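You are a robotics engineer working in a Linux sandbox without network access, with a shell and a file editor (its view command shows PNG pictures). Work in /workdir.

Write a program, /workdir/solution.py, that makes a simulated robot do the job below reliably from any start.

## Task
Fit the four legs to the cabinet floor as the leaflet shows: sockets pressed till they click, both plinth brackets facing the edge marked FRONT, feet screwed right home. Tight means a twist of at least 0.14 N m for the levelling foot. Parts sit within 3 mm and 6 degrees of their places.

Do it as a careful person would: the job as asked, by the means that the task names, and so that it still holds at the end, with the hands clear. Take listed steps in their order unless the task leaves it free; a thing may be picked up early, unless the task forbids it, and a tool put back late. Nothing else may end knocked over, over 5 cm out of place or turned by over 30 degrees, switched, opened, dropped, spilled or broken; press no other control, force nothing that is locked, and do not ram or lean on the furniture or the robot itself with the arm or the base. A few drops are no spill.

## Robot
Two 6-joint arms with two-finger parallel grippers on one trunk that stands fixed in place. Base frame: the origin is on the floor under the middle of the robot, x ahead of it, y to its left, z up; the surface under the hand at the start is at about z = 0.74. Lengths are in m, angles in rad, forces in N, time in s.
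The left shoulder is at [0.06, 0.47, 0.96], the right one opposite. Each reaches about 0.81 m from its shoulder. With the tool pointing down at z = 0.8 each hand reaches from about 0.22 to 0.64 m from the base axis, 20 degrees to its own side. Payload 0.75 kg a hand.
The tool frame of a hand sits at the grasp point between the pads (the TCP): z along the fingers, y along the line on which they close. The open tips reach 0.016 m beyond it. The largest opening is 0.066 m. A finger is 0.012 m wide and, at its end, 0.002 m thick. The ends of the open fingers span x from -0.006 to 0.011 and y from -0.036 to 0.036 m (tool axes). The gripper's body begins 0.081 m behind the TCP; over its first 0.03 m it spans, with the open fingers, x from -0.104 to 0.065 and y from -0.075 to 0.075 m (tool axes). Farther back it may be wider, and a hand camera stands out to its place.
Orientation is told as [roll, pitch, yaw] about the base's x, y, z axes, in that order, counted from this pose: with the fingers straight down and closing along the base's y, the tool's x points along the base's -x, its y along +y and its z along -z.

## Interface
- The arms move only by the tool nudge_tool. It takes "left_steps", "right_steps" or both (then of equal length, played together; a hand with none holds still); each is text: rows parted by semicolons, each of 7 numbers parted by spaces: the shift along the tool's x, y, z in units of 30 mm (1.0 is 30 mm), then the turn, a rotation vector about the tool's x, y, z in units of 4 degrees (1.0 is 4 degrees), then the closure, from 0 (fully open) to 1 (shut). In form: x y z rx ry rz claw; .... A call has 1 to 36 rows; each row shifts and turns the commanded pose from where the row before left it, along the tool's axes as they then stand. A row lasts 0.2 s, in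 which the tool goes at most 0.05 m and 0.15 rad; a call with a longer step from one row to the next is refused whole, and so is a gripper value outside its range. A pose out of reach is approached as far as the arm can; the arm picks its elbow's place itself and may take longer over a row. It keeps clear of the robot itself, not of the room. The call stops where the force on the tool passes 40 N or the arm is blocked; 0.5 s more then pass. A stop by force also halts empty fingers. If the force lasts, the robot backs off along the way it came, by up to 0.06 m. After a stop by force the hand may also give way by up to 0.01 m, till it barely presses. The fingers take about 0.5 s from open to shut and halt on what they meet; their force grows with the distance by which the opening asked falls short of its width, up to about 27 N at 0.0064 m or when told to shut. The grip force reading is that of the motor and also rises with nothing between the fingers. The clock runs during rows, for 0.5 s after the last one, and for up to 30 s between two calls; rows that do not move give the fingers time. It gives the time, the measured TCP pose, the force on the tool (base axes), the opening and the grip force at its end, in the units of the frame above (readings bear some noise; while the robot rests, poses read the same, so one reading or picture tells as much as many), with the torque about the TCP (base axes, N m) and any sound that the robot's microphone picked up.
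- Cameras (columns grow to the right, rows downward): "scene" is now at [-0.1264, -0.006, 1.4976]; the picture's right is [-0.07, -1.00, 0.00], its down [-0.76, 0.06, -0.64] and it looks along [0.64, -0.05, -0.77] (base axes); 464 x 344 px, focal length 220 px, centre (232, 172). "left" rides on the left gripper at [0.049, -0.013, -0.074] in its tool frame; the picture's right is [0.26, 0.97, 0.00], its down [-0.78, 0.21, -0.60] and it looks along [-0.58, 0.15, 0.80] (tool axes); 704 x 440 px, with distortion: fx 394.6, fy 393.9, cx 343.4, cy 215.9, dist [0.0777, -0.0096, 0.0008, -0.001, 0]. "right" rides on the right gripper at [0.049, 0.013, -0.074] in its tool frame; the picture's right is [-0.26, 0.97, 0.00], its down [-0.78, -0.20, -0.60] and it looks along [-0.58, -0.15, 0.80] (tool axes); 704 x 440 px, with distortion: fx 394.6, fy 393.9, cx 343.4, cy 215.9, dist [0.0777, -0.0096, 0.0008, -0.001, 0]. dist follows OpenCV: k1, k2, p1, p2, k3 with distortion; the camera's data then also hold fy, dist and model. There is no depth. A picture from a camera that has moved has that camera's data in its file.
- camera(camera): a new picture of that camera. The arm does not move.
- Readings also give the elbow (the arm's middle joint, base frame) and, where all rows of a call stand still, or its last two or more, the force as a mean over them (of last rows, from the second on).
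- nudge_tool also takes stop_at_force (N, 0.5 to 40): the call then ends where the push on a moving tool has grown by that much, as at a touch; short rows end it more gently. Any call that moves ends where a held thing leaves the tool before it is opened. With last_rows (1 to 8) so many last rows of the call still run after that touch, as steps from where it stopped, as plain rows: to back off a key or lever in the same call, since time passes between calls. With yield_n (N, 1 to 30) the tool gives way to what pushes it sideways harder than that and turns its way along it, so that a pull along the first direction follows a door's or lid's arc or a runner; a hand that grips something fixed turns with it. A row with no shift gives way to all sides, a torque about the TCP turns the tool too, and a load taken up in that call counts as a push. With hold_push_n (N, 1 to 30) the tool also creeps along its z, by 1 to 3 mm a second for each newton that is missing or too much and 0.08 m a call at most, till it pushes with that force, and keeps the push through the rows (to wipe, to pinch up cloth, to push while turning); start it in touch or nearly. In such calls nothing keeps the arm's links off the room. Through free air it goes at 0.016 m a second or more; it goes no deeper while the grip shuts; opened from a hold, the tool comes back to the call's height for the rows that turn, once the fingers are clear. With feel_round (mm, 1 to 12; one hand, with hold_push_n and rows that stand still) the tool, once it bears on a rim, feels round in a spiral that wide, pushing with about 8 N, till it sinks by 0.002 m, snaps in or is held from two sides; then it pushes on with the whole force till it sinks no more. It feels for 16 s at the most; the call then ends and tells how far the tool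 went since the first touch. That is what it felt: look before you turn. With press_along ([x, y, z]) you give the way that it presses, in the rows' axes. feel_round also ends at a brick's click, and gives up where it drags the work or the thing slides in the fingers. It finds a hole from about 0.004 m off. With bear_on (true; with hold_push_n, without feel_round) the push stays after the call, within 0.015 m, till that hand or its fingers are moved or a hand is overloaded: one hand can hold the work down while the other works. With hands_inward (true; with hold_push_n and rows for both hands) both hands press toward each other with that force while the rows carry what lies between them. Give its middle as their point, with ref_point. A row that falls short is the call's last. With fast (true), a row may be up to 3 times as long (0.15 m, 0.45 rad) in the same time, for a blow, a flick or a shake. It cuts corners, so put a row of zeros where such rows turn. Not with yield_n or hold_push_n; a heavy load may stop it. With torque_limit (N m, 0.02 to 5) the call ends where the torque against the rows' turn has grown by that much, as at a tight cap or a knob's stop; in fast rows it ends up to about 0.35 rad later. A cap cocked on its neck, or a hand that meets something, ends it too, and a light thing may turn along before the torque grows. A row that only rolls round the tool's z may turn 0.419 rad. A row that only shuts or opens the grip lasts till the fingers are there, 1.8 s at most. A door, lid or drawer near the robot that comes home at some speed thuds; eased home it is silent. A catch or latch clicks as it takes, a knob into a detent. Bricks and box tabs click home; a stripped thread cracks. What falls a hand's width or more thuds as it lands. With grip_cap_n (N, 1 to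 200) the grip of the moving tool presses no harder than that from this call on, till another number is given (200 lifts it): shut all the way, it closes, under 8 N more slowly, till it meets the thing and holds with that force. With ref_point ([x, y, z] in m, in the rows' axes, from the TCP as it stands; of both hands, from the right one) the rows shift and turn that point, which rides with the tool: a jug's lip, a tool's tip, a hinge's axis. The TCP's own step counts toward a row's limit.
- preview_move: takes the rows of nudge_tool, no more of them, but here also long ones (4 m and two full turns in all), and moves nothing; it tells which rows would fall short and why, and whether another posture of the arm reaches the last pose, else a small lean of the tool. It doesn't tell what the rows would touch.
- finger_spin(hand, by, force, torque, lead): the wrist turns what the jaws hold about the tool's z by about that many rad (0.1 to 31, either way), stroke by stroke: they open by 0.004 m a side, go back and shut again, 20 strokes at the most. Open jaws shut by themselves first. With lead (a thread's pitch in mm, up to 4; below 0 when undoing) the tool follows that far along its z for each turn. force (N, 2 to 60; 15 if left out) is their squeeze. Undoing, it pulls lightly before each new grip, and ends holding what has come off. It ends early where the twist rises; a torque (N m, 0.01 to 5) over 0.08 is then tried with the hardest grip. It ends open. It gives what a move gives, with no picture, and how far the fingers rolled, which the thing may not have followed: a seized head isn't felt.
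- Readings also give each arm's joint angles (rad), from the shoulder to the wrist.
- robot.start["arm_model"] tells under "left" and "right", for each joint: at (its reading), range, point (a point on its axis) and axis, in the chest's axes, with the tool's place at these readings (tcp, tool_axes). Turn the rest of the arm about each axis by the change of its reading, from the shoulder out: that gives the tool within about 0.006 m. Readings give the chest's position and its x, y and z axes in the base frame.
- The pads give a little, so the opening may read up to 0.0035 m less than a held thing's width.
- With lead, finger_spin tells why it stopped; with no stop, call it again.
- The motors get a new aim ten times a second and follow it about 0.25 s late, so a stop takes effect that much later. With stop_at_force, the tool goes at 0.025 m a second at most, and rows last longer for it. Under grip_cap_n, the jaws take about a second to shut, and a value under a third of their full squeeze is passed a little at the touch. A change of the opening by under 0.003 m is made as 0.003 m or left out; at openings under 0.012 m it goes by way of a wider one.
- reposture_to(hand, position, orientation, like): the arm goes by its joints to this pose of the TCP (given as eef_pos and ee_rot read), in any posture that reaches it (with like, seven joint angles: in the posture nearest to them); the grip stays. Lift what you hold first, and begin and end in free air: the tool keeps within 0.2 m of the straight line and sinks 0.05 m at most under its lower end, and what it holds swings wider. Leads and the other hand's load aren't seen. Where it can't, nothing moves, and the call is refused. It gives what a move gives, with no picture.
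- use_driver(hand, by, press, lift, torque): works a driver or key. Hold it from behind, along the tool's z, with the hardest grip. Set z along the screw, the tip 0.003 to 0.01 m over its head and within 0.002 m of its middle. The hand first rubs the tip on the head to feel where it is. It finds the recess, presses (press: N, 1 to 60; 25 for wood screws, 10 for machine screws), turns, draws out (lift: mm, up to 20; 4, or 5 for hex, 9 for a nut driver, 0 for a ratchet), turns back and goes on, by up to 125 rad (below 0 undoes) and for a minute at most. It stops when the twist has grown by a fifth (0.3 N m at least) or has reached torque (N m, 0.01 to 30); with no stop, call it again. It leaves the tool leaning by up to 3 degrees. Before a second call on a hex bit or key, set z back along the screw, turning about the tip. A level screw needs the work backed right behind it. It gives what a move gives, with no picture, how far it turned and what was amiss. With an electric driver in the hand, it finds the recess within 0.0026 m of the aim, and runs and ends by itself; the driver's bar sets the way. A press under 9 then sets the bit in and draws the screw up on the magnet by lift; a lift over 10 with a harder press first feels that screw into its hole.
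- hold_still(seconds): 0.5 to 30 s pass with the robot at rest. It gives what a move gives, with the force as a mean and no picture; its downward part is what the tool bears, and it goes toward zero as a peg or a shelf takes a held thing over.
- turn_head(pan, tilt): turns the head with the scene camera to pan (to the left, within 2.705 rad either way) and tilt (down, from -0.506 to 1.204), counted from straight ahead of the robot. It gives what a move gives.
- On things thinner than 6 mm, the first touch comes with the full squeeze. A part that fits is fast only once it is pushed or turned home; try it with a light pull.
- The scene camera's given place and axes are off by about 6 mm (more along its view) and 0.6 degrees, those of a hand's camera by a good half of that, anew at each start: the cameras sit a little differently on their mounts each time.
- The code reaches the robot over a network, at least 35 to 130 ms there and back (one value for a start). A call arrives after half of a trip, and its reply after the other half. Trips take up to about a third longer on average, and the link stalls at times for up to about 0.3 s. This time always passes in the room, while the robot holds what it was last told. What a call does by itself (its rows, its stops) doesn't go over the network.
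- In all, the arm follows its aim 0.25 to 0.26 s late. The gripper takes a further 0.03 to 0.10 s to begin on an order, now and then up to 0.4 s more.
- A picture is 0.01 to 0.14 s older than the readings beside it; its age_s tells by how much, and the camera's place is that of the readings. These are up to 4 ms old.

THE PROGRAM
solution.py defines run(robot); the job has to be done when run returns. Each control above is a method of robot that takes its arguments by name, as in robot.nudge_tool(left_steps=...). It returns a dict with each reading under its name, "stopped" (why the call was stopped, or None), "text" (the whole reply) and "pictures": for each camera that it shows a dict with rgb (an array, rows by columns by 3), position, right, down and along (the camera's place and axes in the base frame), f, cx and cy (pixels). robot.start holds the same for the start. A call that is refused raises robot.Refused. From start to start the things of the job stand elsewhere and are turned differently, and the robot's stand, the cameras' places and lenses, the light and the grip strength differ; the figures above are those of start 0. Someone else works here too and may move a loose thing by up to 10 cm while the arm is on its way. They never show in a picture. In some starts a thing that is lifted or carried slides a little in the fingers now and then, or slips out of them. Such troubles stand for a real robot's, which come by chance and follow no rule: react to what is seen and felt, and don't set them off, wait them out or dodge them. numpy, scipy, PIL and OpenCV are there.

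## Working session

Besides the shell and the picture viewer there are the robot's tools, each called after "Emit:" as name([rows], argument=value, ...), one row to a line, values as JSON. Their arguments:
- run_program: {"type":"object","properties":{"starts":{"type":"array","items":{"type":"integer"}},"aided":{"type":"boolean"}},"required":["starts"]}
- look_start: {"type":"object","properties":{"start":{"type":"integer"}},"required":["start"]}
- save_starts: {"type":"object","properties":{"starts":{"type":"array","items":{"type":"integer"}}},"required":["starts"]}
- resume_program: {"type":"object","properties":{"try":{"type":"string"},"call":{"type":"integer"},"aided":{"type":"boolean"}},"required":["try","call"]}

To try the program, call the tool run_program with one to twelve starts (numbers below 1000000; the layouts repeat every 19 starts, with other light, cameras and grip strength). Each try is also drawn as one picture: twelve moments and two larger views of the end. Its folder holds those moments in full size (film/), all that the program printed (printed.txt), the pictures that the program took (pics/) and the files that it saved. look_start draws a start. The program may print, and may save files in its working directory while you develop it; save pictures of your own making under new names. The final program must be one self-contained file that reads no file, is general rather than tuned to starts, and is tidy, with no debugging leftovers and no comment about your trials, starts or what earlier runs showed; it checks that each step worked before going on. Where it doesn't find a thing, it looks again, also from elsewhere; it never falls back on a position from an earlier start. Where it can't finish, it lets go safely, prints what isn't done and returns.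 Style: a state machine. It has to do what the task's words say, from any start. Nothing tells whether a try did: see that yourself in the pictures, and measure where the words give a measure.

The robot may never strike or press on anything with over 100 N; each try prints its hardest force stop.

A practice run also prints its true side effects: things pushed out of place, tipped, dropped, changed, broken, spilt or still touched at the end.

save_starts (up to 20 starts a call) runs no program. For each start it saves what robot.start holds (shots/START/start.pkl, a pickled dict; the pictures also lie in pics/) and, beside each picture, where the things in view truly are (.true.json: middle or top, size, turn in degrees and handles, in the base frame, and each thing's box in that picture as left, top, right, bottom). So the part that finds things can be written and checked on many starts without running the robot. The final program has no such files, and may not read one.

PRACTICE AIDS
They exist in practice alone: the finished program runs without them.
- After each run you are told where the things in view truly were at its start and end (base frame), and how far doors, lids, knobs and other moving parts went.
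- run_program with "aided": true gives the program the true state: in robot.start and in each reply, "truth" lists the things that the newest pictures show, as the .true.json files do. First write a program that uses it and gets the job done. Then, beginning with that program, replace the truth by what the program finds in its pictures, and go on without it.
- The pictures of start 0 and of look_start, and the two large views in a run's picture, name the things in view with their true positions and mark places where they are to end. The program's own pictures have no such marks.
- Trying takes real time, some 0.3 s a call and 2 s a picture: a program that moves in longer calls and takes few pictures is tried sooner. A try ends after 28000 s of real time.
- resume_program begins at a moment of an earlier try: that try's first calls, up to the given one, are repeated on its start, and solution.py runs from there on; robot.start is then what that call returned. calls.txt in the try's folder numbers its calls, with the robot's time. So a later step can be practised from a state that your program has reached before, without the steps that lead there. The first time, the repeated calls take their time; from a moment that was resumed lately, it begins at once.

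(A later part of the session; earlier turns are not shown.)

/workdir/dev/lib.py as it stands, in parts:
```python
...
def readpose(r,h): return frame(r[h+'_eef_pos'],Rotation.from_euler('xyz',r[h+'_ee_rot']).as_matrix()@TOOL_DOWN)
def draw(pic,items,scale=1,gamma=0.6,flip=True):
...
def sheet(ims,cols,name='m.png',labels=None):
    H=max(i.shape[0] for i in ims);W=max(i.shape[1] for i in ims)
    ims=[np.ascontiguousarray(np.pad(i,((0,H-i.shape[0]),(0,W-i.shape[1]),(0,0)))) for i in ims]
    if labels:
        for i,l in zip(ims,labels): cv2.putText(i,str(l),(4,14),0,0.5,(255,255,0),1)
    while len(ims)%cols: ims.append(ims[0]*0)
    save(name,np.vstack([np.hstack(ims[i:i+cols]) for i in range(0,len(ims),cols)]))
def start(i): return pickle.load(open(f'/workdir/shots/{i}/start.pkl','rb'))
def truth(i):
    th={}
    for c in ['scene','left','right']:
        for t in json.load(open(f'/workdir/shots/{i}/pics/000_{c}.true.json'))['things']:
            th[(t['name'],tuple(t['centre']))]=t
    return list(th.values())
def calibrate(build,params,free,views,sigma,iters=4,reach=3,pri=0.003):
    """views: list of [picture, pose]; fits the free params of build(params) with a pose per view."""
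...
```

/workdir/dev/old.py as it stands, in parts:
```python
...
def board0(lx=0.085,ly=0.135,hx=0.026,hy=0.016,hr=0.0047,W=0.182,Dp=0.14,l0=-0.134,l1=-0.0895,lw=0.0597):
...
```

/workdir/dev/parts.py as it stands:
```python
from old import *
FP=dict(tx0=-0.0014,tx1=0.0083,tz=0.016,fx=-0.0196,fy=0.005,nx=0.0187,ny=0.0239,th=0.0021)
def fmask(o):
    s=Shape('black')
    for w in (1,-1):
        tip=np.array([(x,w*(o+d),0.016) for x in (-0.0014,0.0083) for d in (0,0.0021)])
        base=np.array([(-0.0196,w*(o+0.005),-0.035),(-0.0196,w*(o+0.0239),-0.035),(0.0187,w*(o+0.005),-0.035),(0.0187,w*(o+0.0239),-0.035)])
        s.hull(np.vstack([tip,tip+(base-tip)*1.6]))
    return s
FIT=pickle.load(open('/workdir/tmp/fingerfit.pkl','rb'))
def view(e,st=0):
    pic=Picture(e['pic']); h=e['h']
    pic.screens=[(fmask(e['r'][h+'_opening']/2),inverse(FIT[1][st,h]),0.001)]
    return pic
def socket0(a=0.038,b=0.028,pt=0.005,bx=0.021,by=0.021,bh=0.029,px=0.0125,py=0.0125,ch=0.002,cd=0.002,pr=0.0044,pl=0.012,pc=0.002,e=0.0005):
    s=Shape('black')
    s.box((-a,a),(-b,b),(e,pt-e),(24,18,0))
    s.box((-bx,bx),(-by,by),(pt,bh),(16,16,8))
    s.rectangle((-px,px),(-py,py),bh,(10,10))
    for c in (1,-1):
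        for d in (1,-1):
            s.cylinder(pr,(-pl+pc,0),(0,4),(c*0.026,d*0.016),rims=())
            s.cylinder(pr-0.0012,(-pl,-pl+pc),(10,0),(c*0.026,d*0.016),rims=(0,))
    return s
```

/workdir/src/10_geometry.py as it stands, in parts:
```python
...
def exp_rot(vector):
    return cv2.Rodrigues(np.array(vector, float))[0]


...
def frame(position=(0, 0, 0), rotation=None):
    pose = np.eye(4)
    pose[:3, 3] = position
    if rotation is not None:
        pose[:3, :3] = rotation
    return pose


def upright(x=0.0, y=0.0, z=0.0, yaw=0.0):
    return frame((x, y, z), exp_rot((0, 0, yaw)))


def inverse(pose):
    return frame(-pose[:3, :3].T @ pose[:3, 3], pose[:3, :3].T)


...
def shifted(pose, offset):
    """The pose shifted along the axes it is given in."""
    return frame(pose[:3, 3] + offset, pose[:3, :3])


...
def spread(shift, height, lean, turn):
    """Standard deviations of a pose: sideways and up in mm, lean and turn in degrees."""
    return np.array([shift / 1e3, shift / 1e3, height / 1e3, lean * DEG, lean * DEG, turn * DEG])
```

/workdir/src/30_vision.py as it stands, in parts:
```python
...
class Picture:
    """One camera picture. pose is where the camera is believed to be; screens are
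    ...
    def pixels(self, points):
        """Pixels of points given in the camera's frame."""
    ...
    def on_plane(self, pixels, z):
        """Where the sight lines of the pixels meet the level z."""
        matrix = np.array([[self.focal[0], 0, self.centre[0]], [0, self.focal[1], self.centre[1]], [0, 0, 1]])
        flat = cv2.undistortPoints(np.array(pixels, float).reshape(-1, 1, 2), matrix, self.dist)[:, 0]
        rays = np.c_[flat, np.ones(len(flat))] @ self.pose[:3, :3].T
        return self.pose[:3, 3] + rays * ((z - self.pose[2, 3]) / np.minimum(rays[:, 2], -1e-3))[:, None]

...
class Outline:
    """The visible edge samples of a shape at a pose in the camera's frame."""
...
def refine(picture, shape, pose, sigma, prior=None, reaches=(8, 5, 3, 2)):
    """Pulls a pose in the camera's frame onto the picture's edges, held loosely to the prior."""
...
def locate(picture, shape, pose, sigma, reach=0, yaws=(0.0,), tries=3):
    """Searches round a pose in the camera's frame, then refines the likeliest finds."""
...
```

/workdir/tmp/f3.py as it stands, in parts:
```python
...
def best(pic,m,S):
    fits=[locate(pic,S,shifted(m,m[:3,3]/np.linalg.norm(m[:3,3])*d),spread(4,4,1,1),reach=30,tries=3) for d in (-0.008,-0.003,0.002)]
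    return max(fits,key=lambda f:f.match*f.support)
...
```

View /workdir/tmp/m.png

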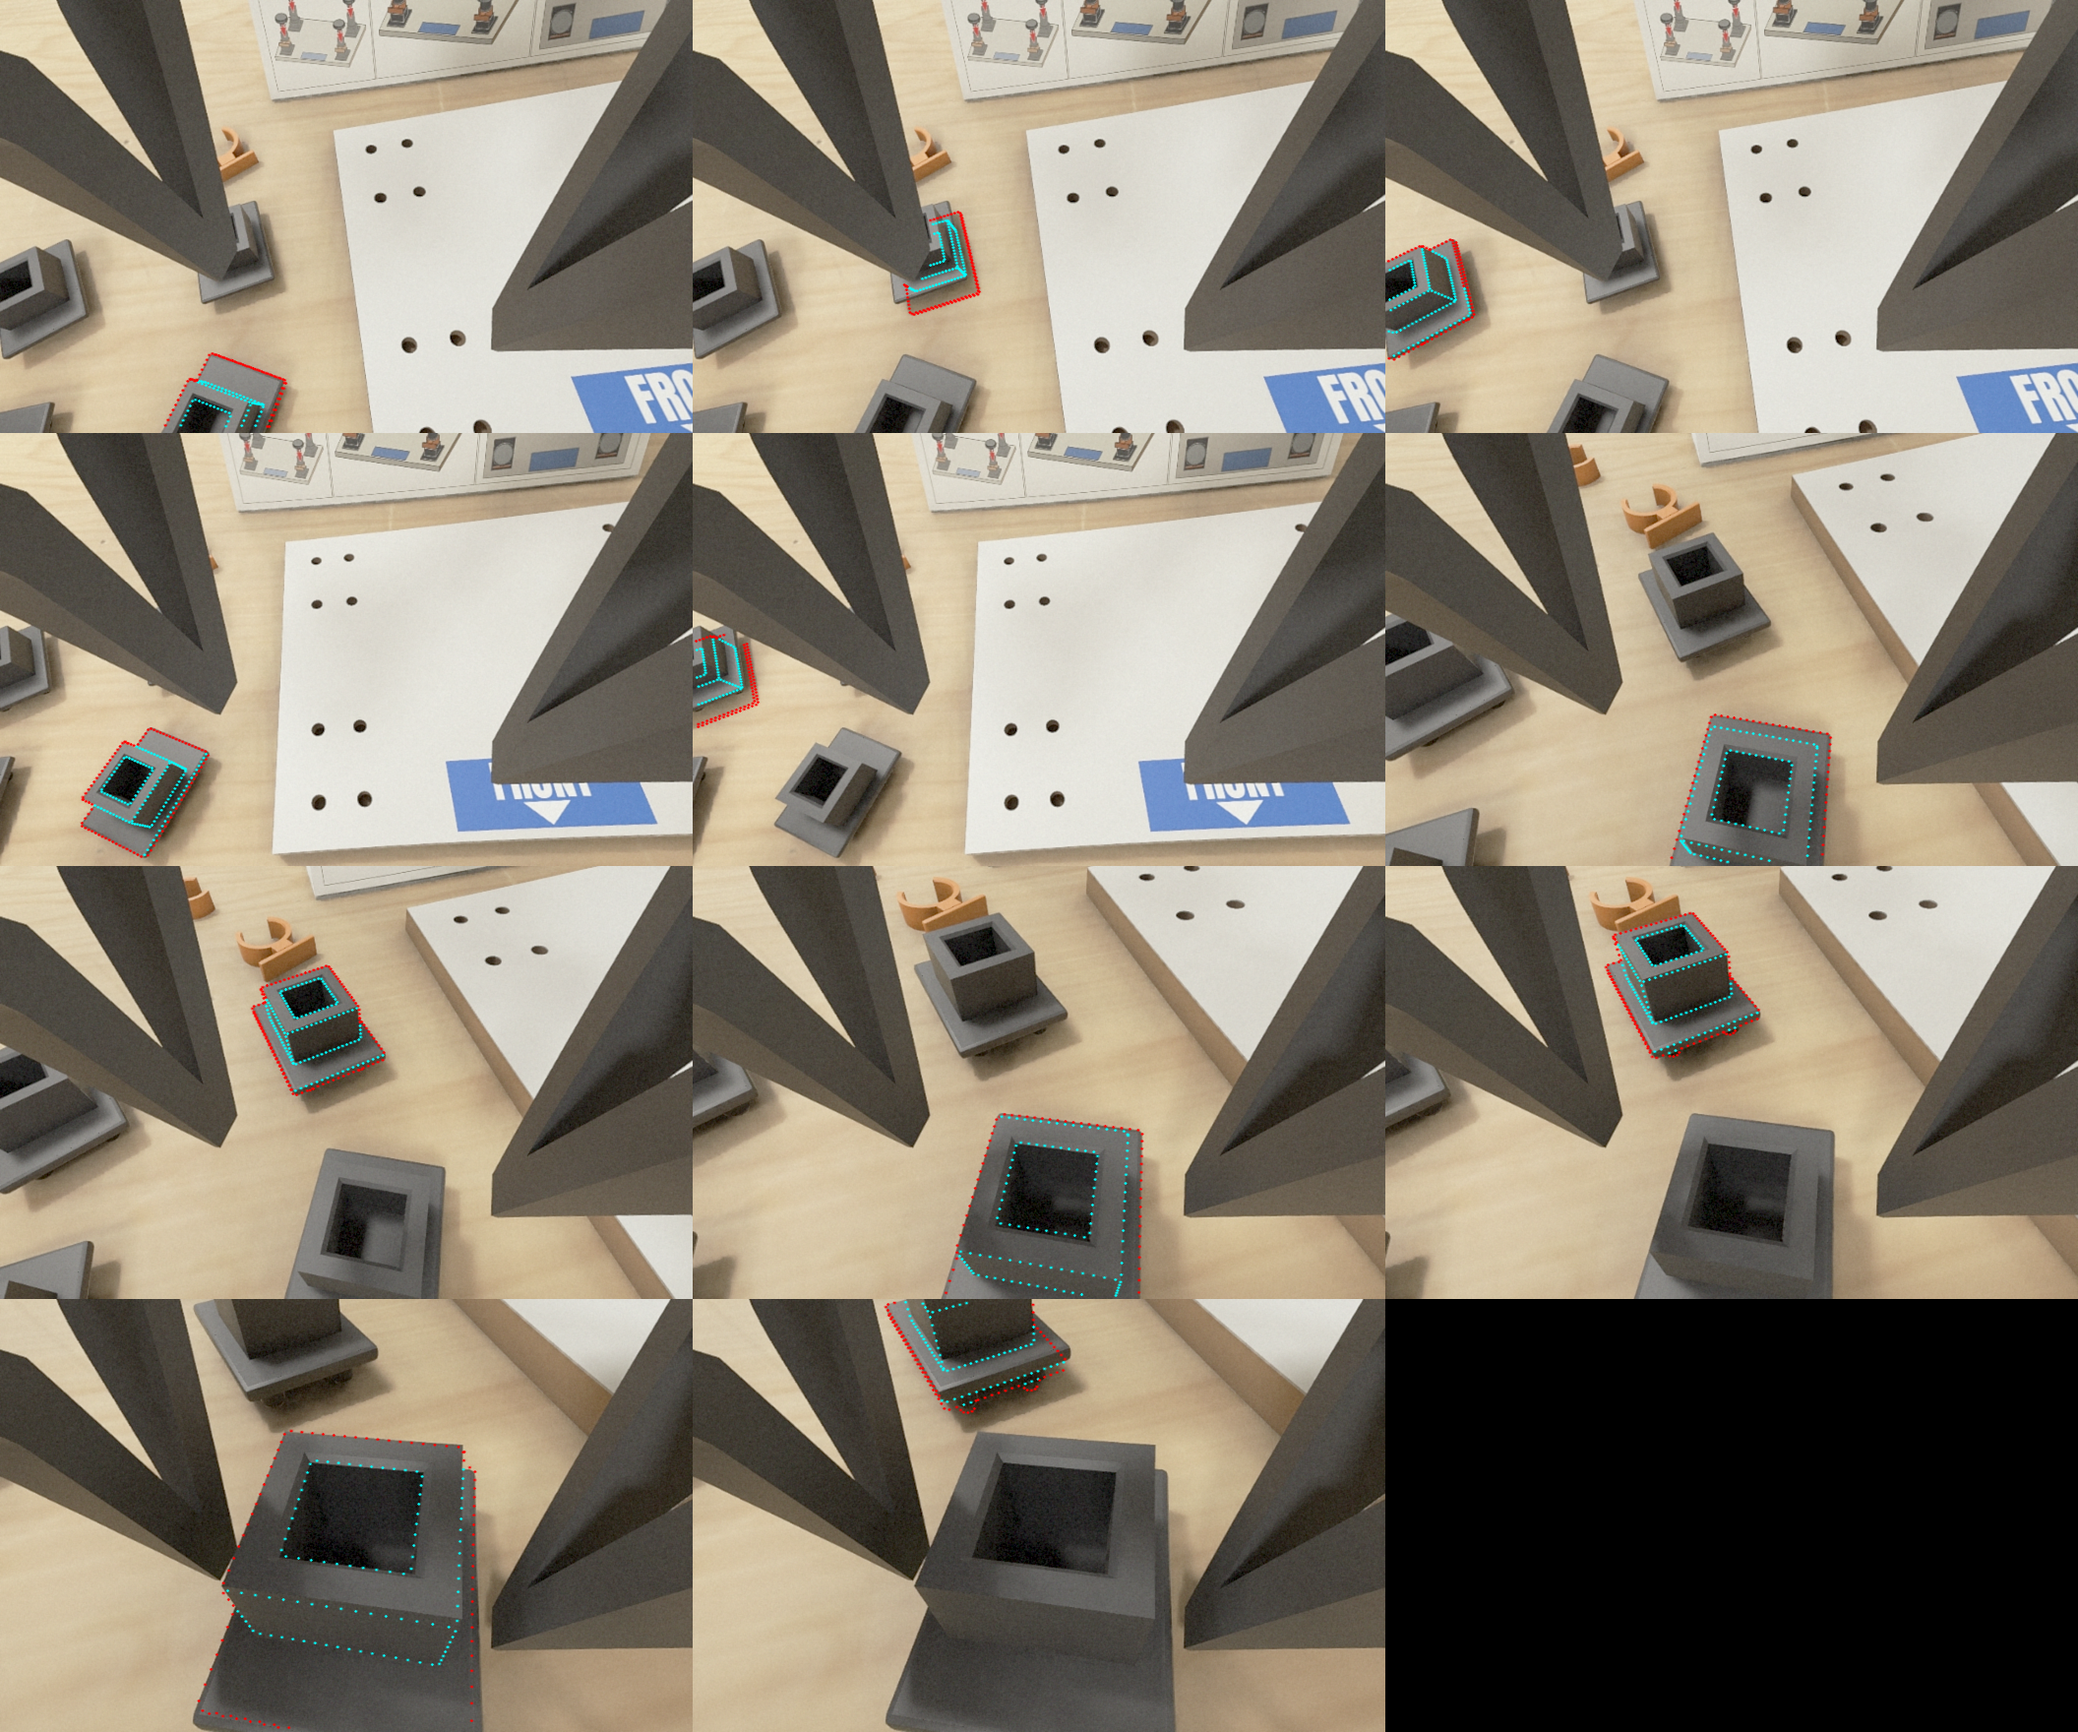

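```bash
cd /workdir; cat >> dev/parts.py <<'E'
B0=board0()
def tpose(t,z): return upright(t['centre'][0],t['centre'][1],z,(t['yaw']+90)*DEG)
def anchored(i,h):
    st=start(i); pic=view(dict(pic=st['pictures'][h],h=h,r=st),i)
    b=[t for t in truth(i) if t['name']=='cabinet floor'][0]; W=tpose(b,0.758)
    f=locate(pic,B0,inverse(pic.pose)@W,spread(30,30,6,6),reach=50,tries=3)
    pic.pose=W@inverse(f.pose); return pic,f
def crop(pic,items,size=200,scale=2,gamma=0.5):
    im=draw(pic,items,scale,gamma,False); o=Outline(pic,*items[0][:2]); 
    c=(o.pixels.min(0)+o.pixels.max(0))/2*scale; r=size*scale//2
    im=np.pad(im,((r,r),(r,r),(0,0))); x,y=int(c[0]),int(c[1])
    return np.ascontiguousarray(im[y:y+2*r,x:x+2*r][::-1,::-1])
E
cat > tmp/s.py <<'E'
import sys; sys.path.insert(0,'dev')
from parts import *
P=dict(a=0.038,b=0.028,pt=0.005,bx=0.021,by=0.021,bh=0.029,px=0.0125,py=0.0125,pr=0.0044,pl=0.012,pc=0.002,e=0.0005)
S=socket0(**P); views=[]
for i in range(19):
    pic,f=anchored(i,'left'); print(i,'%.2f %.0f'%(f.match,f.support),end='; ')
    if f.match<0.7: continue
    for t in truth(i):
        if t['name']!='leg socket': continue
        p=inverse(pic.pose)@tpose(t,0.752); o=Outline(pic,S,p)
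        if len(o.points)<190: continue
        g=locate(pic,S,p,spread(5,2,1,3),reach=14,tries=2)
        if g.match>0.55: views.append([pic,g.pose])
print(len(views))
for rep in range(3): P=calibrate(socket0,P,['pt','bx','by','bh','px','py'],views,spread(4,1,0.5,3),pri=0.003)
S=socket0(**P)
pickle.dump((P,views),open('tmp/sv.pkl','wb'))
sheet([crop(v[0],[(S,v[1])],130,2) for v in views[:18]],6)
E
python3 tmp/s.py
```

```text
0 0.97 164; 1 0.96 205; 2 0.96 195; 3 0.94 182; 4 0.96 221; 5 0.97 185; 6 0.98 225; 7 0.89 187; 8 0.96 99; 9 0.99 216; 10 0.96 119; 11 0.98 265; 12 0.94 202; 13 0.98 230; 14 0.89 163; 15 0.98 139; 16 0.93 212; 17 0.98 103; 18 0.92 238; 47
rms 0.46 pt=5.62(0.09) bx=20.16(0.03) by=20.26(0.02) bh=29.38(0.08) px=12.41(0.04) py=12.94(0.04)
rms 0.46 pt=5.64(0.09) bx=20.11(0.03) by=20.22(0.02) bh=29.54(0.08) px=12.40(0.04) py=12.95(0.04)
rms 0.46 pt=5.66(0.09) bx=20.10(0.03) by=20.22(0.02) bh=29.63(0.08) px=12.40(0.04) py=12.95(0.04)
```

View /workdir/tmp/m.png

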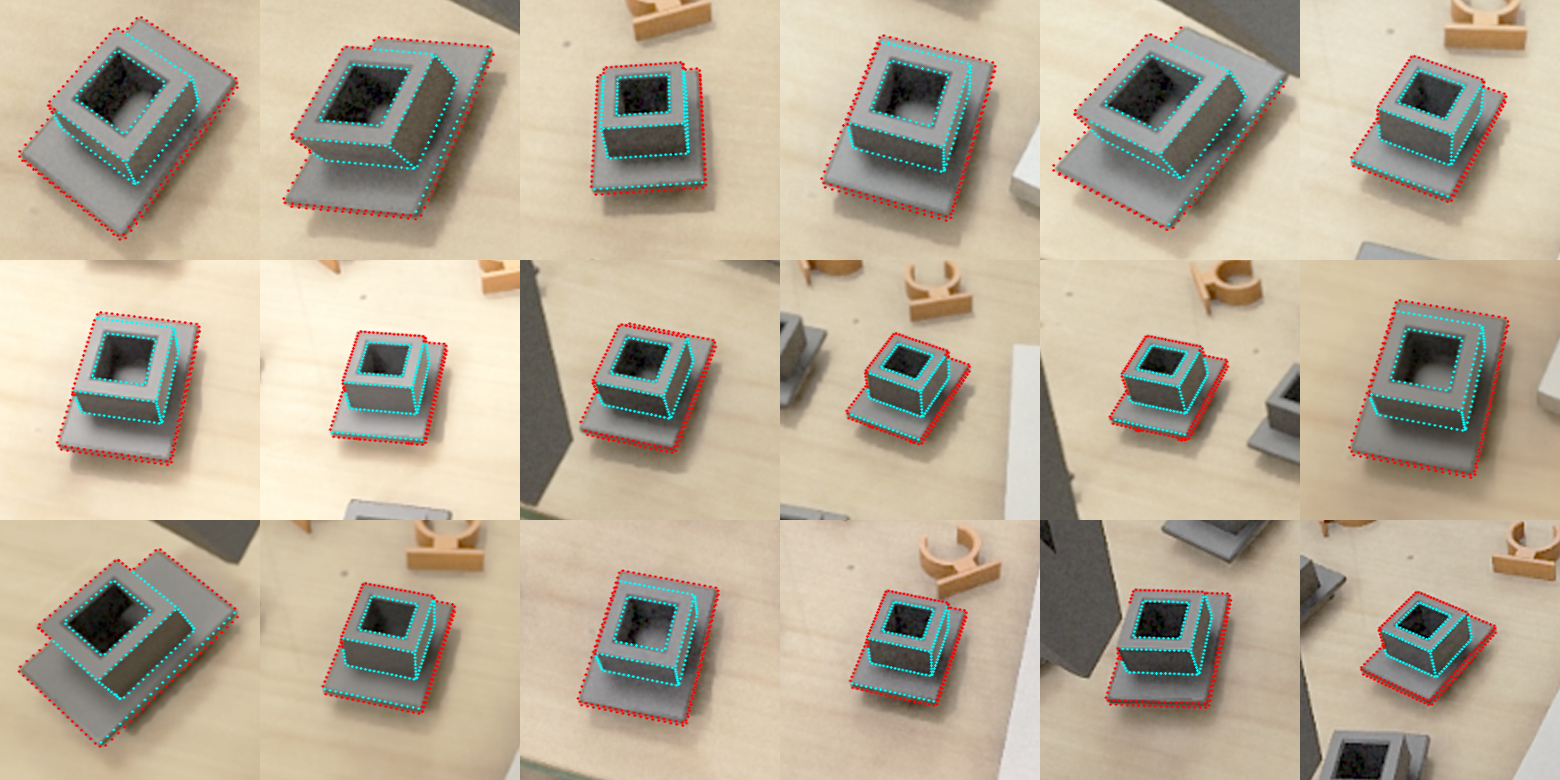

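```bash
cd /workdir; cat >> dev/parts.py <<'E'
def socket1(a=0.038,b=0.028,pt=0.005,bx=0.02,bh=0.030,px=0.0135,pi=0.012,cd=0.002,pr=0.0044,pl=0.011,pc=0.002,pw=0.0012,e=0.0005):
    s=Shape('black')
    s.box((-a,a),(-b,b),(e,pt-e),(24,18,0))
    s.box((-bx,bx),(-bx,bx),(pt,bh),(16,16,8))
    s.solids.pop()
    for k in range(4):
        R=exp_rot((0,0,k*np.pi/2))
        s.hull(np.array([(x,w*x,z) for x,z in ((bx,pt),(bx,bh),(px,bh),(pi,bh-cd),(pi,pt)) for w in (1,-1)])@R.T)
    s.rectangle((-px,px),(-px,px),bh,(10,10))
    s.rectangle((-pi,pi),(-pi,pi),bh-cd,(10,10))
    for c in (1,-1):
        for d in (1,-1):
            s.cylinder(pr,(-pl+pc,0),(0,4),(c*0.026,d*0.016),rims=())
            s.cylinder(pr-pw,(-pl,-pl+pc),(10,0),(c*0.026,d*0.016),rims=(0,))
    return s
def pnp(pic,X,px,x0=0,y0=0,s=1):
    px=np.array(px,float); u=np.c_[703-(x0+(px[:,0]+0.5)/s-0.5),439-(y0+(px[:,1]+0.5)/s-0.5)]
    K=np.array([[pic.focal[0],0,pic.centre[0]],[0,pic.focal[1],pic.centre[1]],[0,0,1]])
    ok,r,t=cv2.solvePnP(np.array(X,float),u,K,pic.dist,flags=cv2.SOLVEPNP_SQPNP)
    return frame(t[:,0],exp_rot(r[:,0]))
E
cat > tmp/s2.py <<'E'
import sys; sys.path.insert(0,'dev')
from parts import *
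L=pickle.load(open('runs/005_start0/log.pkl','rb'))
P=dict(a=0.038,b=0.028,pt=0.005,bx=0.0202,bh=0.0296,px=0.0135,pi=0.012,cd=0.002,pr=0.0044,pl=0.0114,pc=0.002,pw=0.0012,e=0.0005)
S=socket1(**P); V=[]
b=0.0202;H=0.0296
pic=view(L[5]); p5=pnp(pic,[(b,b,H),(b,-b,H),(-b,-b,H),(-b,b,H),(-0.038,0.028,0.003),(0.038,-0.028,0.0045)],[(240,50),(601,77),(600,429),(111,361),(52,640),(626,128)],170,110,2)
V.append([pic,p5])
pic=view(L[10]); p10=pnp(pic,[(0.038,0.028,0.0025),(-0.038,0.028,0.0025),(0.038,-0.028,0.0025),(0.026,0.016,-0.0114),(-0.026,0.016,-0.0114),(0.026,-0.016,-0.0114),(-0.026,-0.016,-0.0114)],[(203,848-660),(654,866-660),(77,1043-660),(276,989-660),(575,980-660),(187,1090-660),(462,1066-660)],230,70,3)
V.append([pic,p10])
for i in (6,7,8):
    pic=view(L[i]); V.append([pic,locate(pic,S,p5,spread(5,5,3,3),reach=40,tries=3).pose])
def rel(i): return inverse(Picture(L[i]['pic']).pose)@readpose(L[i]['r'],'left')
for i in (9,11,12):
    pic=view(L[i]); V.append([pic,locate(pic,S,rel(i)@inverse(rel(10))@p10,spread(10,10,4,4),reach=40,tries=3).pose])
for v in V: print(refine(v[0],S,v[1],spread(4,4,3,3)).match,end=' ')
far=pickle.load(open('tmp/sv.pkl','rb'))[1][:12]
for rep in range(3): P=calibrate(socket1,P,['pt','bx','bh','px','pi','cd','pr','pl','pw','e'],V+far,spread(4,4,3,3),pri=0.002)
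S=socket1(**P)
sheet([crop(v[0],[(S,v[1])],*((330,1) if n in (0,2,3,4) else (166,2))) for n,v in enumerate(V)],4)
E
python3 tmp/s2.py
```

```text
0.9261294809842668 0.6880937827899067 0.7928259463404994 0.7408734777520505 0.7980148226848293 0.5823600306916503 0.677240101091601 0.6232836030295312 rms 0.49 pt=6.19(0.14) bx=20.15(0.02) bh=30.54(0.11) px=13.08(0.03) pi=12.42(0.02) cd=1.34(0.04) pr=4.58(0.04) pl=10.88(0.11) pw=1.31(0.12) e=0.97(0.08)
rms 0.49 pt=6.59(0.13) bx=20.16(0.02) bh=30.84(0.10) px=13.05(0.03) pi=12.42(0.02) cd=1.33(0.04) pr=4.57(0.05) pl=10.55(0.10) pw=1.19(0.13) e=1.07(0.07)
rms 0.49 pt=6.67(0.13) bx=20.18(0.02) bh=30.89(0.10) px=13.06(0.03) pi=12.44(0.02) cd=1.33(0.04) pr=4.57(0.05) pl=10.51(0.10) pw=1.07(0.13) e=1.03(0.07)
```

View /workdir/tmp/m.png

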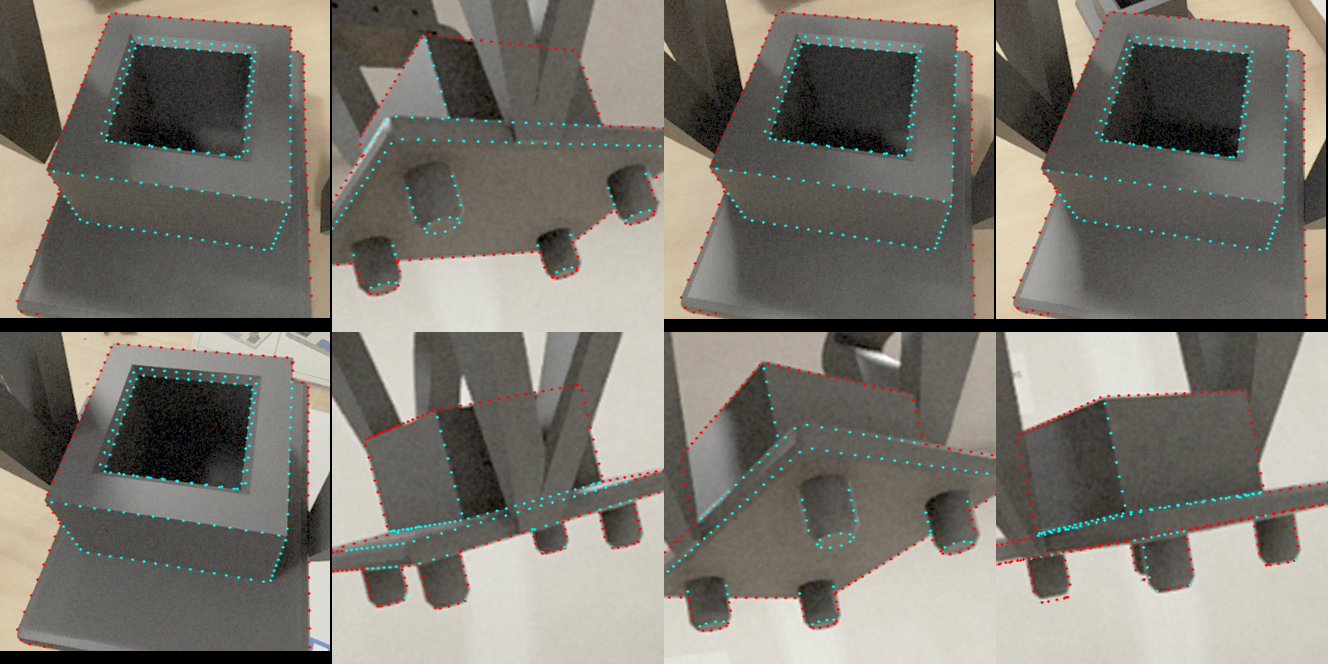

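```bash
cd /workdir; cat >> tmp/s2.py <<'E'
pic,pose=V[0]; pic.pose=inverse(pose)
def bp(px,z,x0=170,y0=110,s=2):
    px=np.array(px,float); u=np.c_[703-(x0+(px[:,0]+0.5)/s-0.5),439-(y0+(px[:,1]+0.5)/s-0.5)]
    return pic.on_plane(u,z)*1e3
print(bp([(279,92),(540,112),(520,345),(205,305)],P['bh']))
for d in (0.001,0.002,0.003): print(bp([(291,113),(520,134)],P['bh']-d))
P.update(px=0.0143,pi=0.0122,cd=0.002)
for rep in range(2): P=calibrate(socket1,P,['px','pi','cd'],[V[0]]+V[2:5],spread(4,4,3,3),pri=0.002,reach=2)
def crop2(i,x0,y0,w,h,s,g=0.45):
    im=(255*(np.asarray(L[i]['pic']['rgb'])/255.)**g).astype(np.uint8)[::-1,::-1]
    return cv2.resize(np.ascontiguousarray(im[y0:y0+h,x0:x0+w]),None,fx=s,fy=s,interpolation=cv2.INTER_CUBIC)
sheet([crop2(18,320,90,130,180,3),crop2(19,280,50,130,180,3),crop2(20,300,50,130,180,3),crop2(21,330,60,130,180,3),crop2(24,240,120,195,270,2),crop2(31,320,100,130,180,3),crop2(32,280,70,130,180,3),crop2(27,210,140,260,270,1.5)],4)
E
python3 tmp/s2.py | tail -14
```

```text
rms 0.49 pt=6.59(0.13) bx=20.16(0.02) bh=30.84(0.10) px=13.05(0.03) pi=12.42(0.02) cd=1.33(0.04) pr=4.57(0.05) pl=10.55(0.10) pw=1.19(0.13) e=1.07(0.07)
rms 0.49 pt=6.67(0.13) bx=20.18(0.02) bh=30.89(0.10) px=13.06(0.03) pi=12.44(0.02) cd=1.33(0.04) pr=4.57(0.05) pl=10.51(0.10) pw=1.07(0.13) e=1.03(0.07)
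[[ 13.9658  13.9055  30.893 ]
 [ 14.1609 -14.2119  30.893 ]
 [-13.5832 -13.7685  30.893 ]
 [-13.4166  14.0023  30.893 ]]
[[ 11.9482  12.2283  29.893 ]
 [ 11.7426 -12.3983  29.893 ]]
[[ 12.9126  12.5941  28.893 ]
 [ 12.7037 -12.4376  28.893 ]]
[[ 13.877   12.9599  27.893 ]
 [ 13.6647 -12.4768  27.893 ]]
rms 0.25 px=14.00(0.02) pi=12.43(0.02) cd=1.46(0.04)
rms 0.25 px=13.99(0.02) pi=12.43(0.02) cd=1.46(0.04)
```

View /workdir/tmp/m.png

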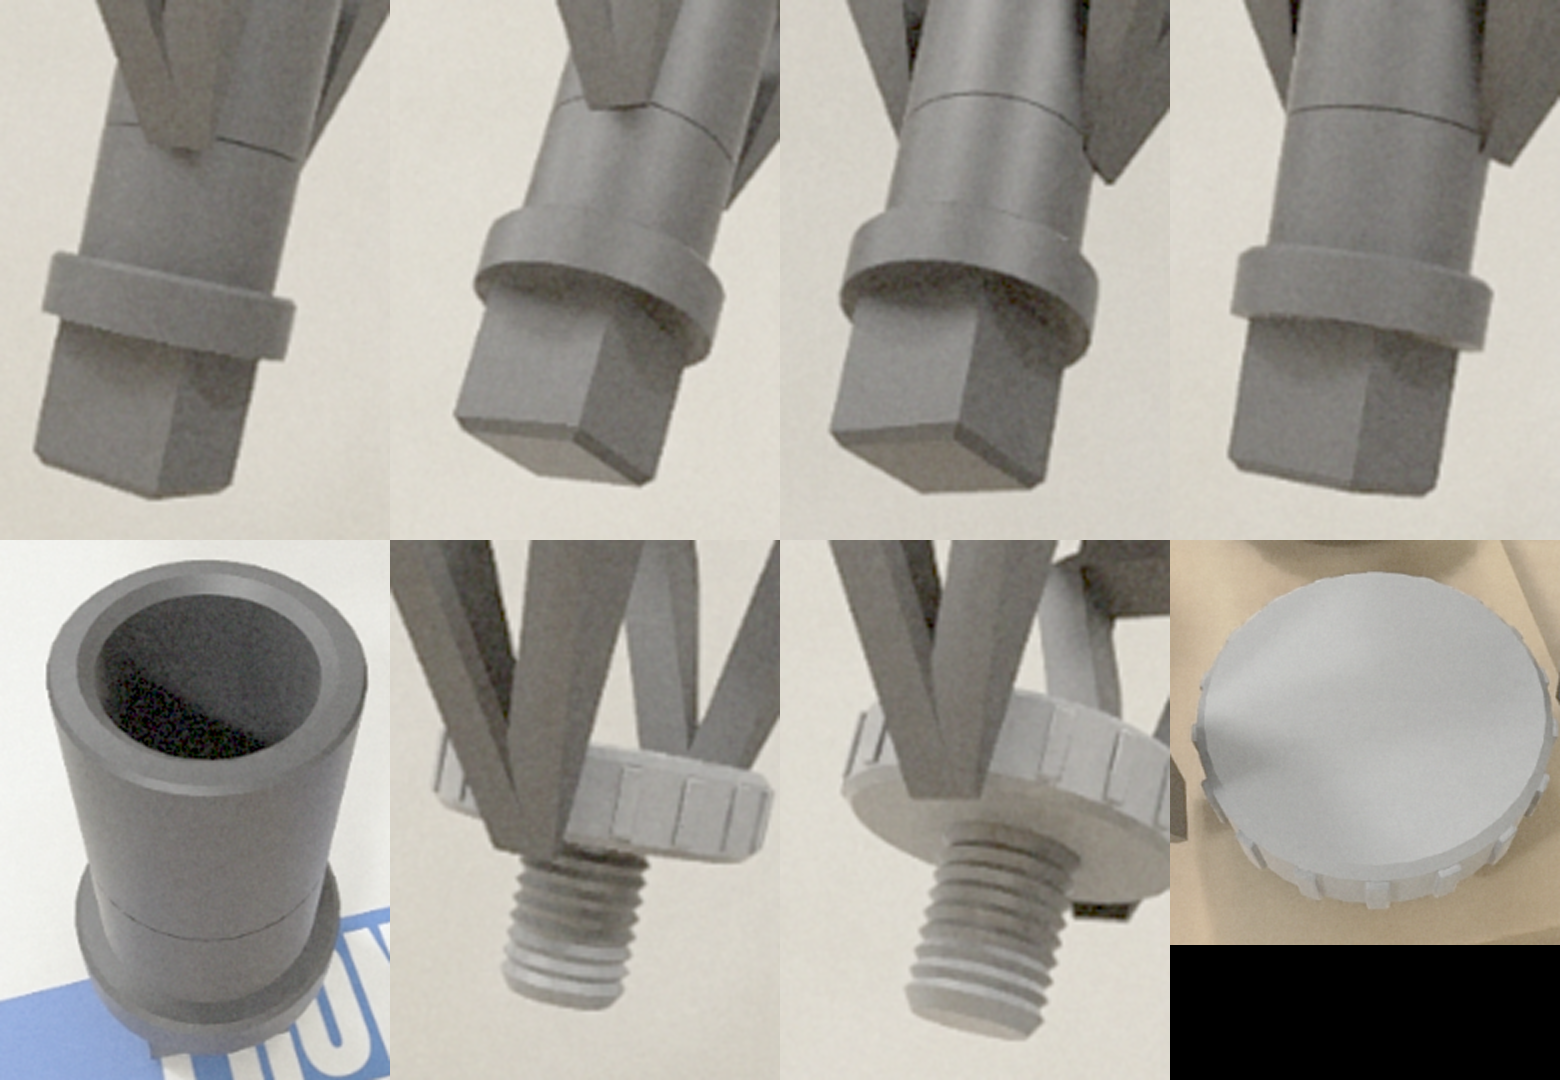

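```bash
cd /workdir; cat >> dev/parts.py <<'E'
SP=dict(a=0.038,b=0.028,pt=0.005,bx=0.0201,bh=0.030,px=0.014,pi=0.01243,cd=0.0015,pr=0.0045,pl=0.011,pc=0.002,pw=0.0012,e=0.0003)
def tube0(t=0.012,tl=0.022,tc=0.0015,fr=0.02,ft=0.008,fc=0.001,r=0.016,top=0.063,oc=0.001,br=0.0105,bc=0.002,bd=0.002,seam=0.03):
    s=Shape('black')
    s.box((-t,t),(-t,t),(-tl+tc,0),(8,8,8))
    s.box((-t+tc,t-tc),(-t+tc,t-tc),(-tl,-tl+tc),(8,8,0))
    s.cylinder(fr,(0,ft-fc),(48,3))
    s.cylinder(r,(ft,top-oc),(48,24))
    s.cylinder(r-oc,(top-oc,top),(48,0),rims=(1,))
    s.arc(br+bc,top,36)
    s.arc(br,top-bd,36)
    s.solids=s.solids[:3]
    a=np.arange(32)*np.pi/16
    s.prism(np.c_[r*np.cos(a),r*np.sin(a)],(ft,top-0.0025))
    return s
def foot0(R=0.026,dt=0.014,c=0.0015,sr=0.01,sl=0.028,sc=0.002):
    s=Shape('grey')
    s.cylinder(R,(c,dt-c),(60,4))
    s.cylinder(R-c,(0,dt),(60,0))
    s.cylinder(sr,(-sl+sc,0),(0,12),rims=())
    s.cylinder(sr-sc,(-sl,-sl+sc),(16,0),rims=(0,))
    return s
E
cat > tmp/t.py <<'E'
import sys; sys.path.insert(0,'dev')
from parts import *
L=pickle.load(open('runs/005_start0/log.pkl','rb'))
P=dict(t=0.012,tl=0.022,tc=0.0015,fr=0.02,ft=0.008,fc=0.001,r=0.016,top=0.063,oc=0.001,br=0.0105,bc=0.002,bd=0.002)
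S=tube0(**P); V=[]
def multi(pic,S,p,sig,reach=40,yaws=(0,),ds=(0.9,1,1.1)):
    fs=[locate(pic,S,shifted(p@upright(yaw=y),p[:3,3]*(d-1)),sig,reach=reach,tries=3) for d in ds for y in yaws]
    return max(fs,key=lambda f:f.match*f.support)
def tr(i,name):
    return [t for t in L[i]['truth'] if t['name']==name] if L[i]['truth'] else None
R=readpose(L[15]['r'],'right'); W=upright(0.407,-0.402,0.768,22*DEG); inh=inverse(R)@W
for i in (14,15,17,22):
    pic=view(L[i]); f=multi(pic,S,inverse(Picture(L[15]['pic']).pose)@W,spread(8,8,4,1)); V.append([pic,f.pose]); print(i,f.match,f.support)
inh=FIT[1][0,'right']@V[2][1]
for i in (18,19,20,21):
    pic=view(L[i]); f=multi(pic,S,inverse(pic.pose)@readpose(L[i]['r'],'right')@inh,spread(10,10,6,8),60,yaws=(-0.2,0,0.2)); V.append([pic,f.pose]); print(i,f.match,f.support)
pic=view(L[24]); f=multi(pic,S,inverse(pic.pose)@readpose(L[23]['r'],'right')@inh,spread(10,10,4,5),60); V.append([pic,f.pose]); print(f.match)
for rep in range(3): P=calibrate(tube0,P,['t','tl','tc','ft','fc','r','top','oc','br','bc','bd'],V,spread(4,4,3,3),pri=0.002)
S=tube0(**P)
pickle.dump((P,V),open('tmp/tv.pkl','wb'))
sheet([crop(v[0],[(S,v[1])],*((280,1) if n not in (4,5,6,7) else (186,2))) for n,v in enumerate(V)],5)
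E
python3 tmp/t.py
```

```text
14 0.7566988500954714 166.88726151609814
15 0.46469468114040524 102.4112534218641
17 0.4318666157008792 104.91993870836589
22 0.4991558706878148 108.04562750056976
18 0.5723572850719206 135.7876905717067
19 0.5619259125866888 141.1756673886701
20 0.44020088652687955 123.79878870753032
21 0.43068635390771276 140.80698680140148
0.6494797656610479
rms 0.65 t=11.89(0.04) tl=23.64(0.12) tc=1.82(0.08) ft=9.32(0.15) fc=0.56(0.13) r=16.00(0.03) top=62.63(0.17) oc=0.69(0.03) br=10.77(0.04) bc=2.04(0.04) bd=2.36(0.07)
rms 0.59 t=12.03(0.04) tl=24.37(0.09) tc=1.81(0.07) ft=9.75(0.11) fc=0.53(0.11) r=16.01(0.03) top=62.39(0.15) oc=0.61(0.03) br=10.91(0.04) bc=2.01(0.04) bd=2.37(0.07)
rms 0.60 t=12.04(0.04) tl=24.35(0.09) tc=1.81(0.07) ft=9.81(0.11) fc=0.50(0.11) r=16.03(0.03) top=62.46(0.15) oc=0.61(0.03) br=10.97(0.04) bc=1.97(0.04) bd=2.35(0.07)
```

View /workdir/tmp/m.png

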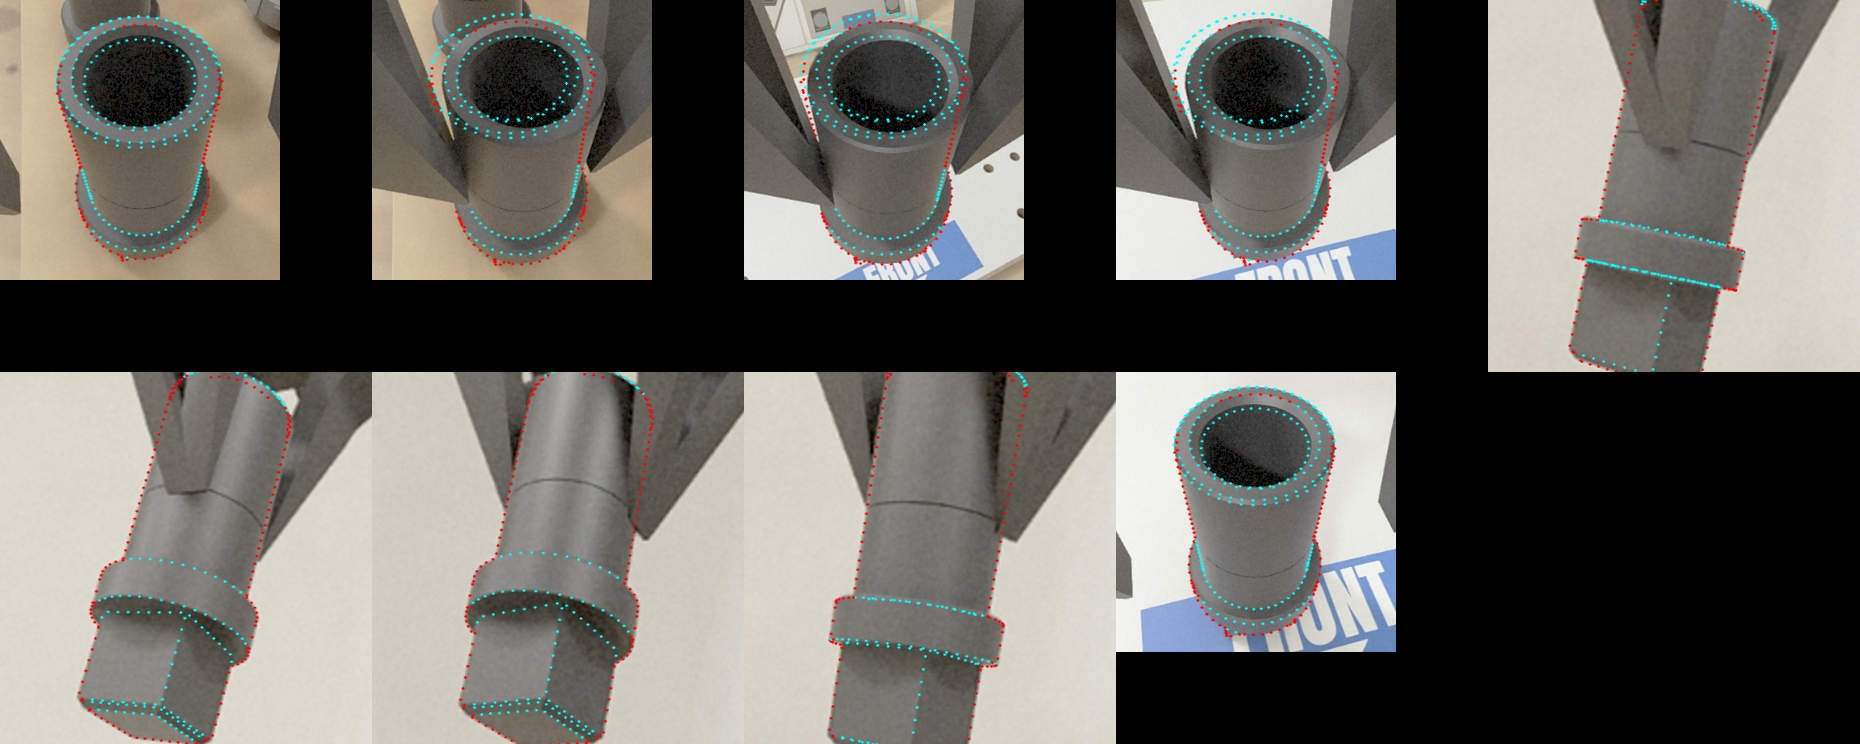

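```bash
cd /workdir; cat >> dev/parts.py <<'E'
def tube1(t=0.012,tl=0.024,tc=0.0017,fr=0.02,ft=0.010,fc=0.0005,r=0.016,top=0.061,oc=0.0008,br=0.0105,bc=0.002,bd=0.002,seam=0.033):
    s=Shape('black')
    s.box((-t,t),(-t,t),(-tl+tc,0),(8,8,8))
    s.box((-t+tc,t-tc),(-t+tc,t-tc),(-tl,-tl+tc),(8,8,0))
    s.cylinder(fr,(0,ft-fc),(48,3))
    s.cylinder(r,(ft,top-oc),(48,24))
    s.arc(br+bc,top,36)
    s.arc(br,top-bd,48,side=1)
    s.solids.pop()
    a=np.arange(32)*np.pi/16; ring=np.c_[np.cos(a),np.sin(a)]
    s.prism(r*ring,(ft,top-bd-0.0002))
    for k in range(8):
        b=(k+np.linspace(0,1,5))*np.pi/4
        s.hull([(q*np.cos(x),q*np.sin(x),z) for x in b for q,z in ((r,top-bd-0.001),(r,top-oc),(r-oc,top))])
    return s
def multi(pic,S,p,sig,reach=40,yaws=(0,),ds=(0.9,1,1.1)):
    fs=[locate(pic,S,shifted(p@upright(yaw=y),p[:3,3]*(d-1)),sig,reach=reach,tries=3) for d in ds for y in yaws]
    return max(fs,key=lambda f:f.match*f.support)
E
cat > tmp/t2.py <<'E'
import sys; sys.path.insert(0,'dev')
from parts import *
L=pickle.load(open('runs/005_start0/log.pkl','rb'))
P,V=pickle.load(open('tmp/tv.pkl','rb'))
P=dict(t=0.012,tl=0.024,tc=0.0017,fr=0.02,ft=0.010,fc=0.0005,r=0.016,top=0.061,oc=0.0008,br=0.0105,bc=0.002,bd=0.002)
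S=tube1(**P)
M=FIT[1][0,'right']
for n in (0,8): V[n][1]=multi(V[n][0],S,V[n][1],spread(4,4,3,3),10,ds=(0.97,1,1.03)).pose
for n in (1,2,3):
    inh=M@V[n][1]; best=[]
    for pitch in (-4,0,4):
      for dz in (-4,0,4):
        for dx in (-3,0,3):
          p=frame((inh[0,3]+dx/1e3,0,inh[2,3]+dz/1e3),TOOL_DOWN)@frame((0,0,0.04),exp_rot((0,pitch*DEG,0)))@frame((0,0,-0.04))
          best.append(refine(V[n][0],S,inverse(M)@p,np.array([0.004,0.001,0.004,1*DEG,4*DEG,1*DEG])))
    best.sort(key=lambda f:-f.support); print([int(f.support) for f in best]); V[n][1]=best[0].pose
    print(gap(frame(rotation=TOOL_DOWN),M@V[n][1])*np.r_[[1e3]*3,[1/DEG]*3])
for rep in range(3): P=calibrate(tube1,P,['t','tl','tc','ft','r','top','oc','br','bc','bd'],V,spread(4,4,3,3),pri=0.002,reach=2)
S=tube1(**P)
for n in (1,2,3): print(gap(frame(rotation=TOOL_DOWN),M@V[n][1])*np.r_[[1e3]*3,[1/DEG]*3])
sheet([crop(V[n][0],[(S,V[n][1])],280,2) for n in (0,1,3)],3)
E
python3 tmp/t2.py
```

```text
[121, 119, 116, 100, 94, 92, 92, 91, 89, 88, 87, 85, 81, 76, 75, 74, 74, 73, 66, 63, 62, 61, 60, 57, 55, 48, 46]
[  3.0248   0.4677 -48.6045   1.3548  -0.6831  -0.1685]
[115, 113, 104, 98, 97, 97, 95, 95, 95, 88, 86, 82, 79, 77, 74, 71, 68, 65, 64, 61, 60, 60, 59, 57, 55, 52, 48]
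[  3.4689   0.6085 -48.7885   1.4608  -1.3419   0.0015]
[118, 113, 111, 110, 104, 95, 94, 92, 91, 90, 85, 81, 81, 80, 76, 73, 73, 69, 67, 67, 65, 62, 57, 55, 53, 49, 49]
[  3.5369   0.6426 -48.7779   1.4826  -1.3965  -0.0003]
rms 0.43 t=12.07(0.05) tl=24.43(0.10) tc=1.78(0.08) ft=10.18(0.09) r=15.95(0.03) top=61.78(0.20) oc=0.98(0.07) br=10.56(0.04) bc=1.94(0.05) bd=2.31(0.09)
rms 0.42 t=12.08(0.04) tl=24.55(0.09) tc=1.81(0.08) ft=10.12(0.09) r=15.95(0.03) top=61.88(0.20) oc=1.00(0.06) br=10.60(0.04) bc=1.95(0.05) bd=2.45(0.09)
rms 0.43 t=12.07(0.04) tl=24.54(0.09) tc=1.79(0.08) ft=10.02(0.09) r=15.95(0.03) top=61.99(0.19) oc=0.97(0.06) br=10.68(0.04) bc=1.93(0.05) bd=2.60(0.09)
[  3.0575   0.5659 -48.8505   1.4287  -0.7345   0.2431]
[  3.7518   0.8196 -49.8299   1.6286  -1.3721   2.2526]
[  3.7837   0.8463 -49.7305   1.6974  -1.3128  -4.2866]
```

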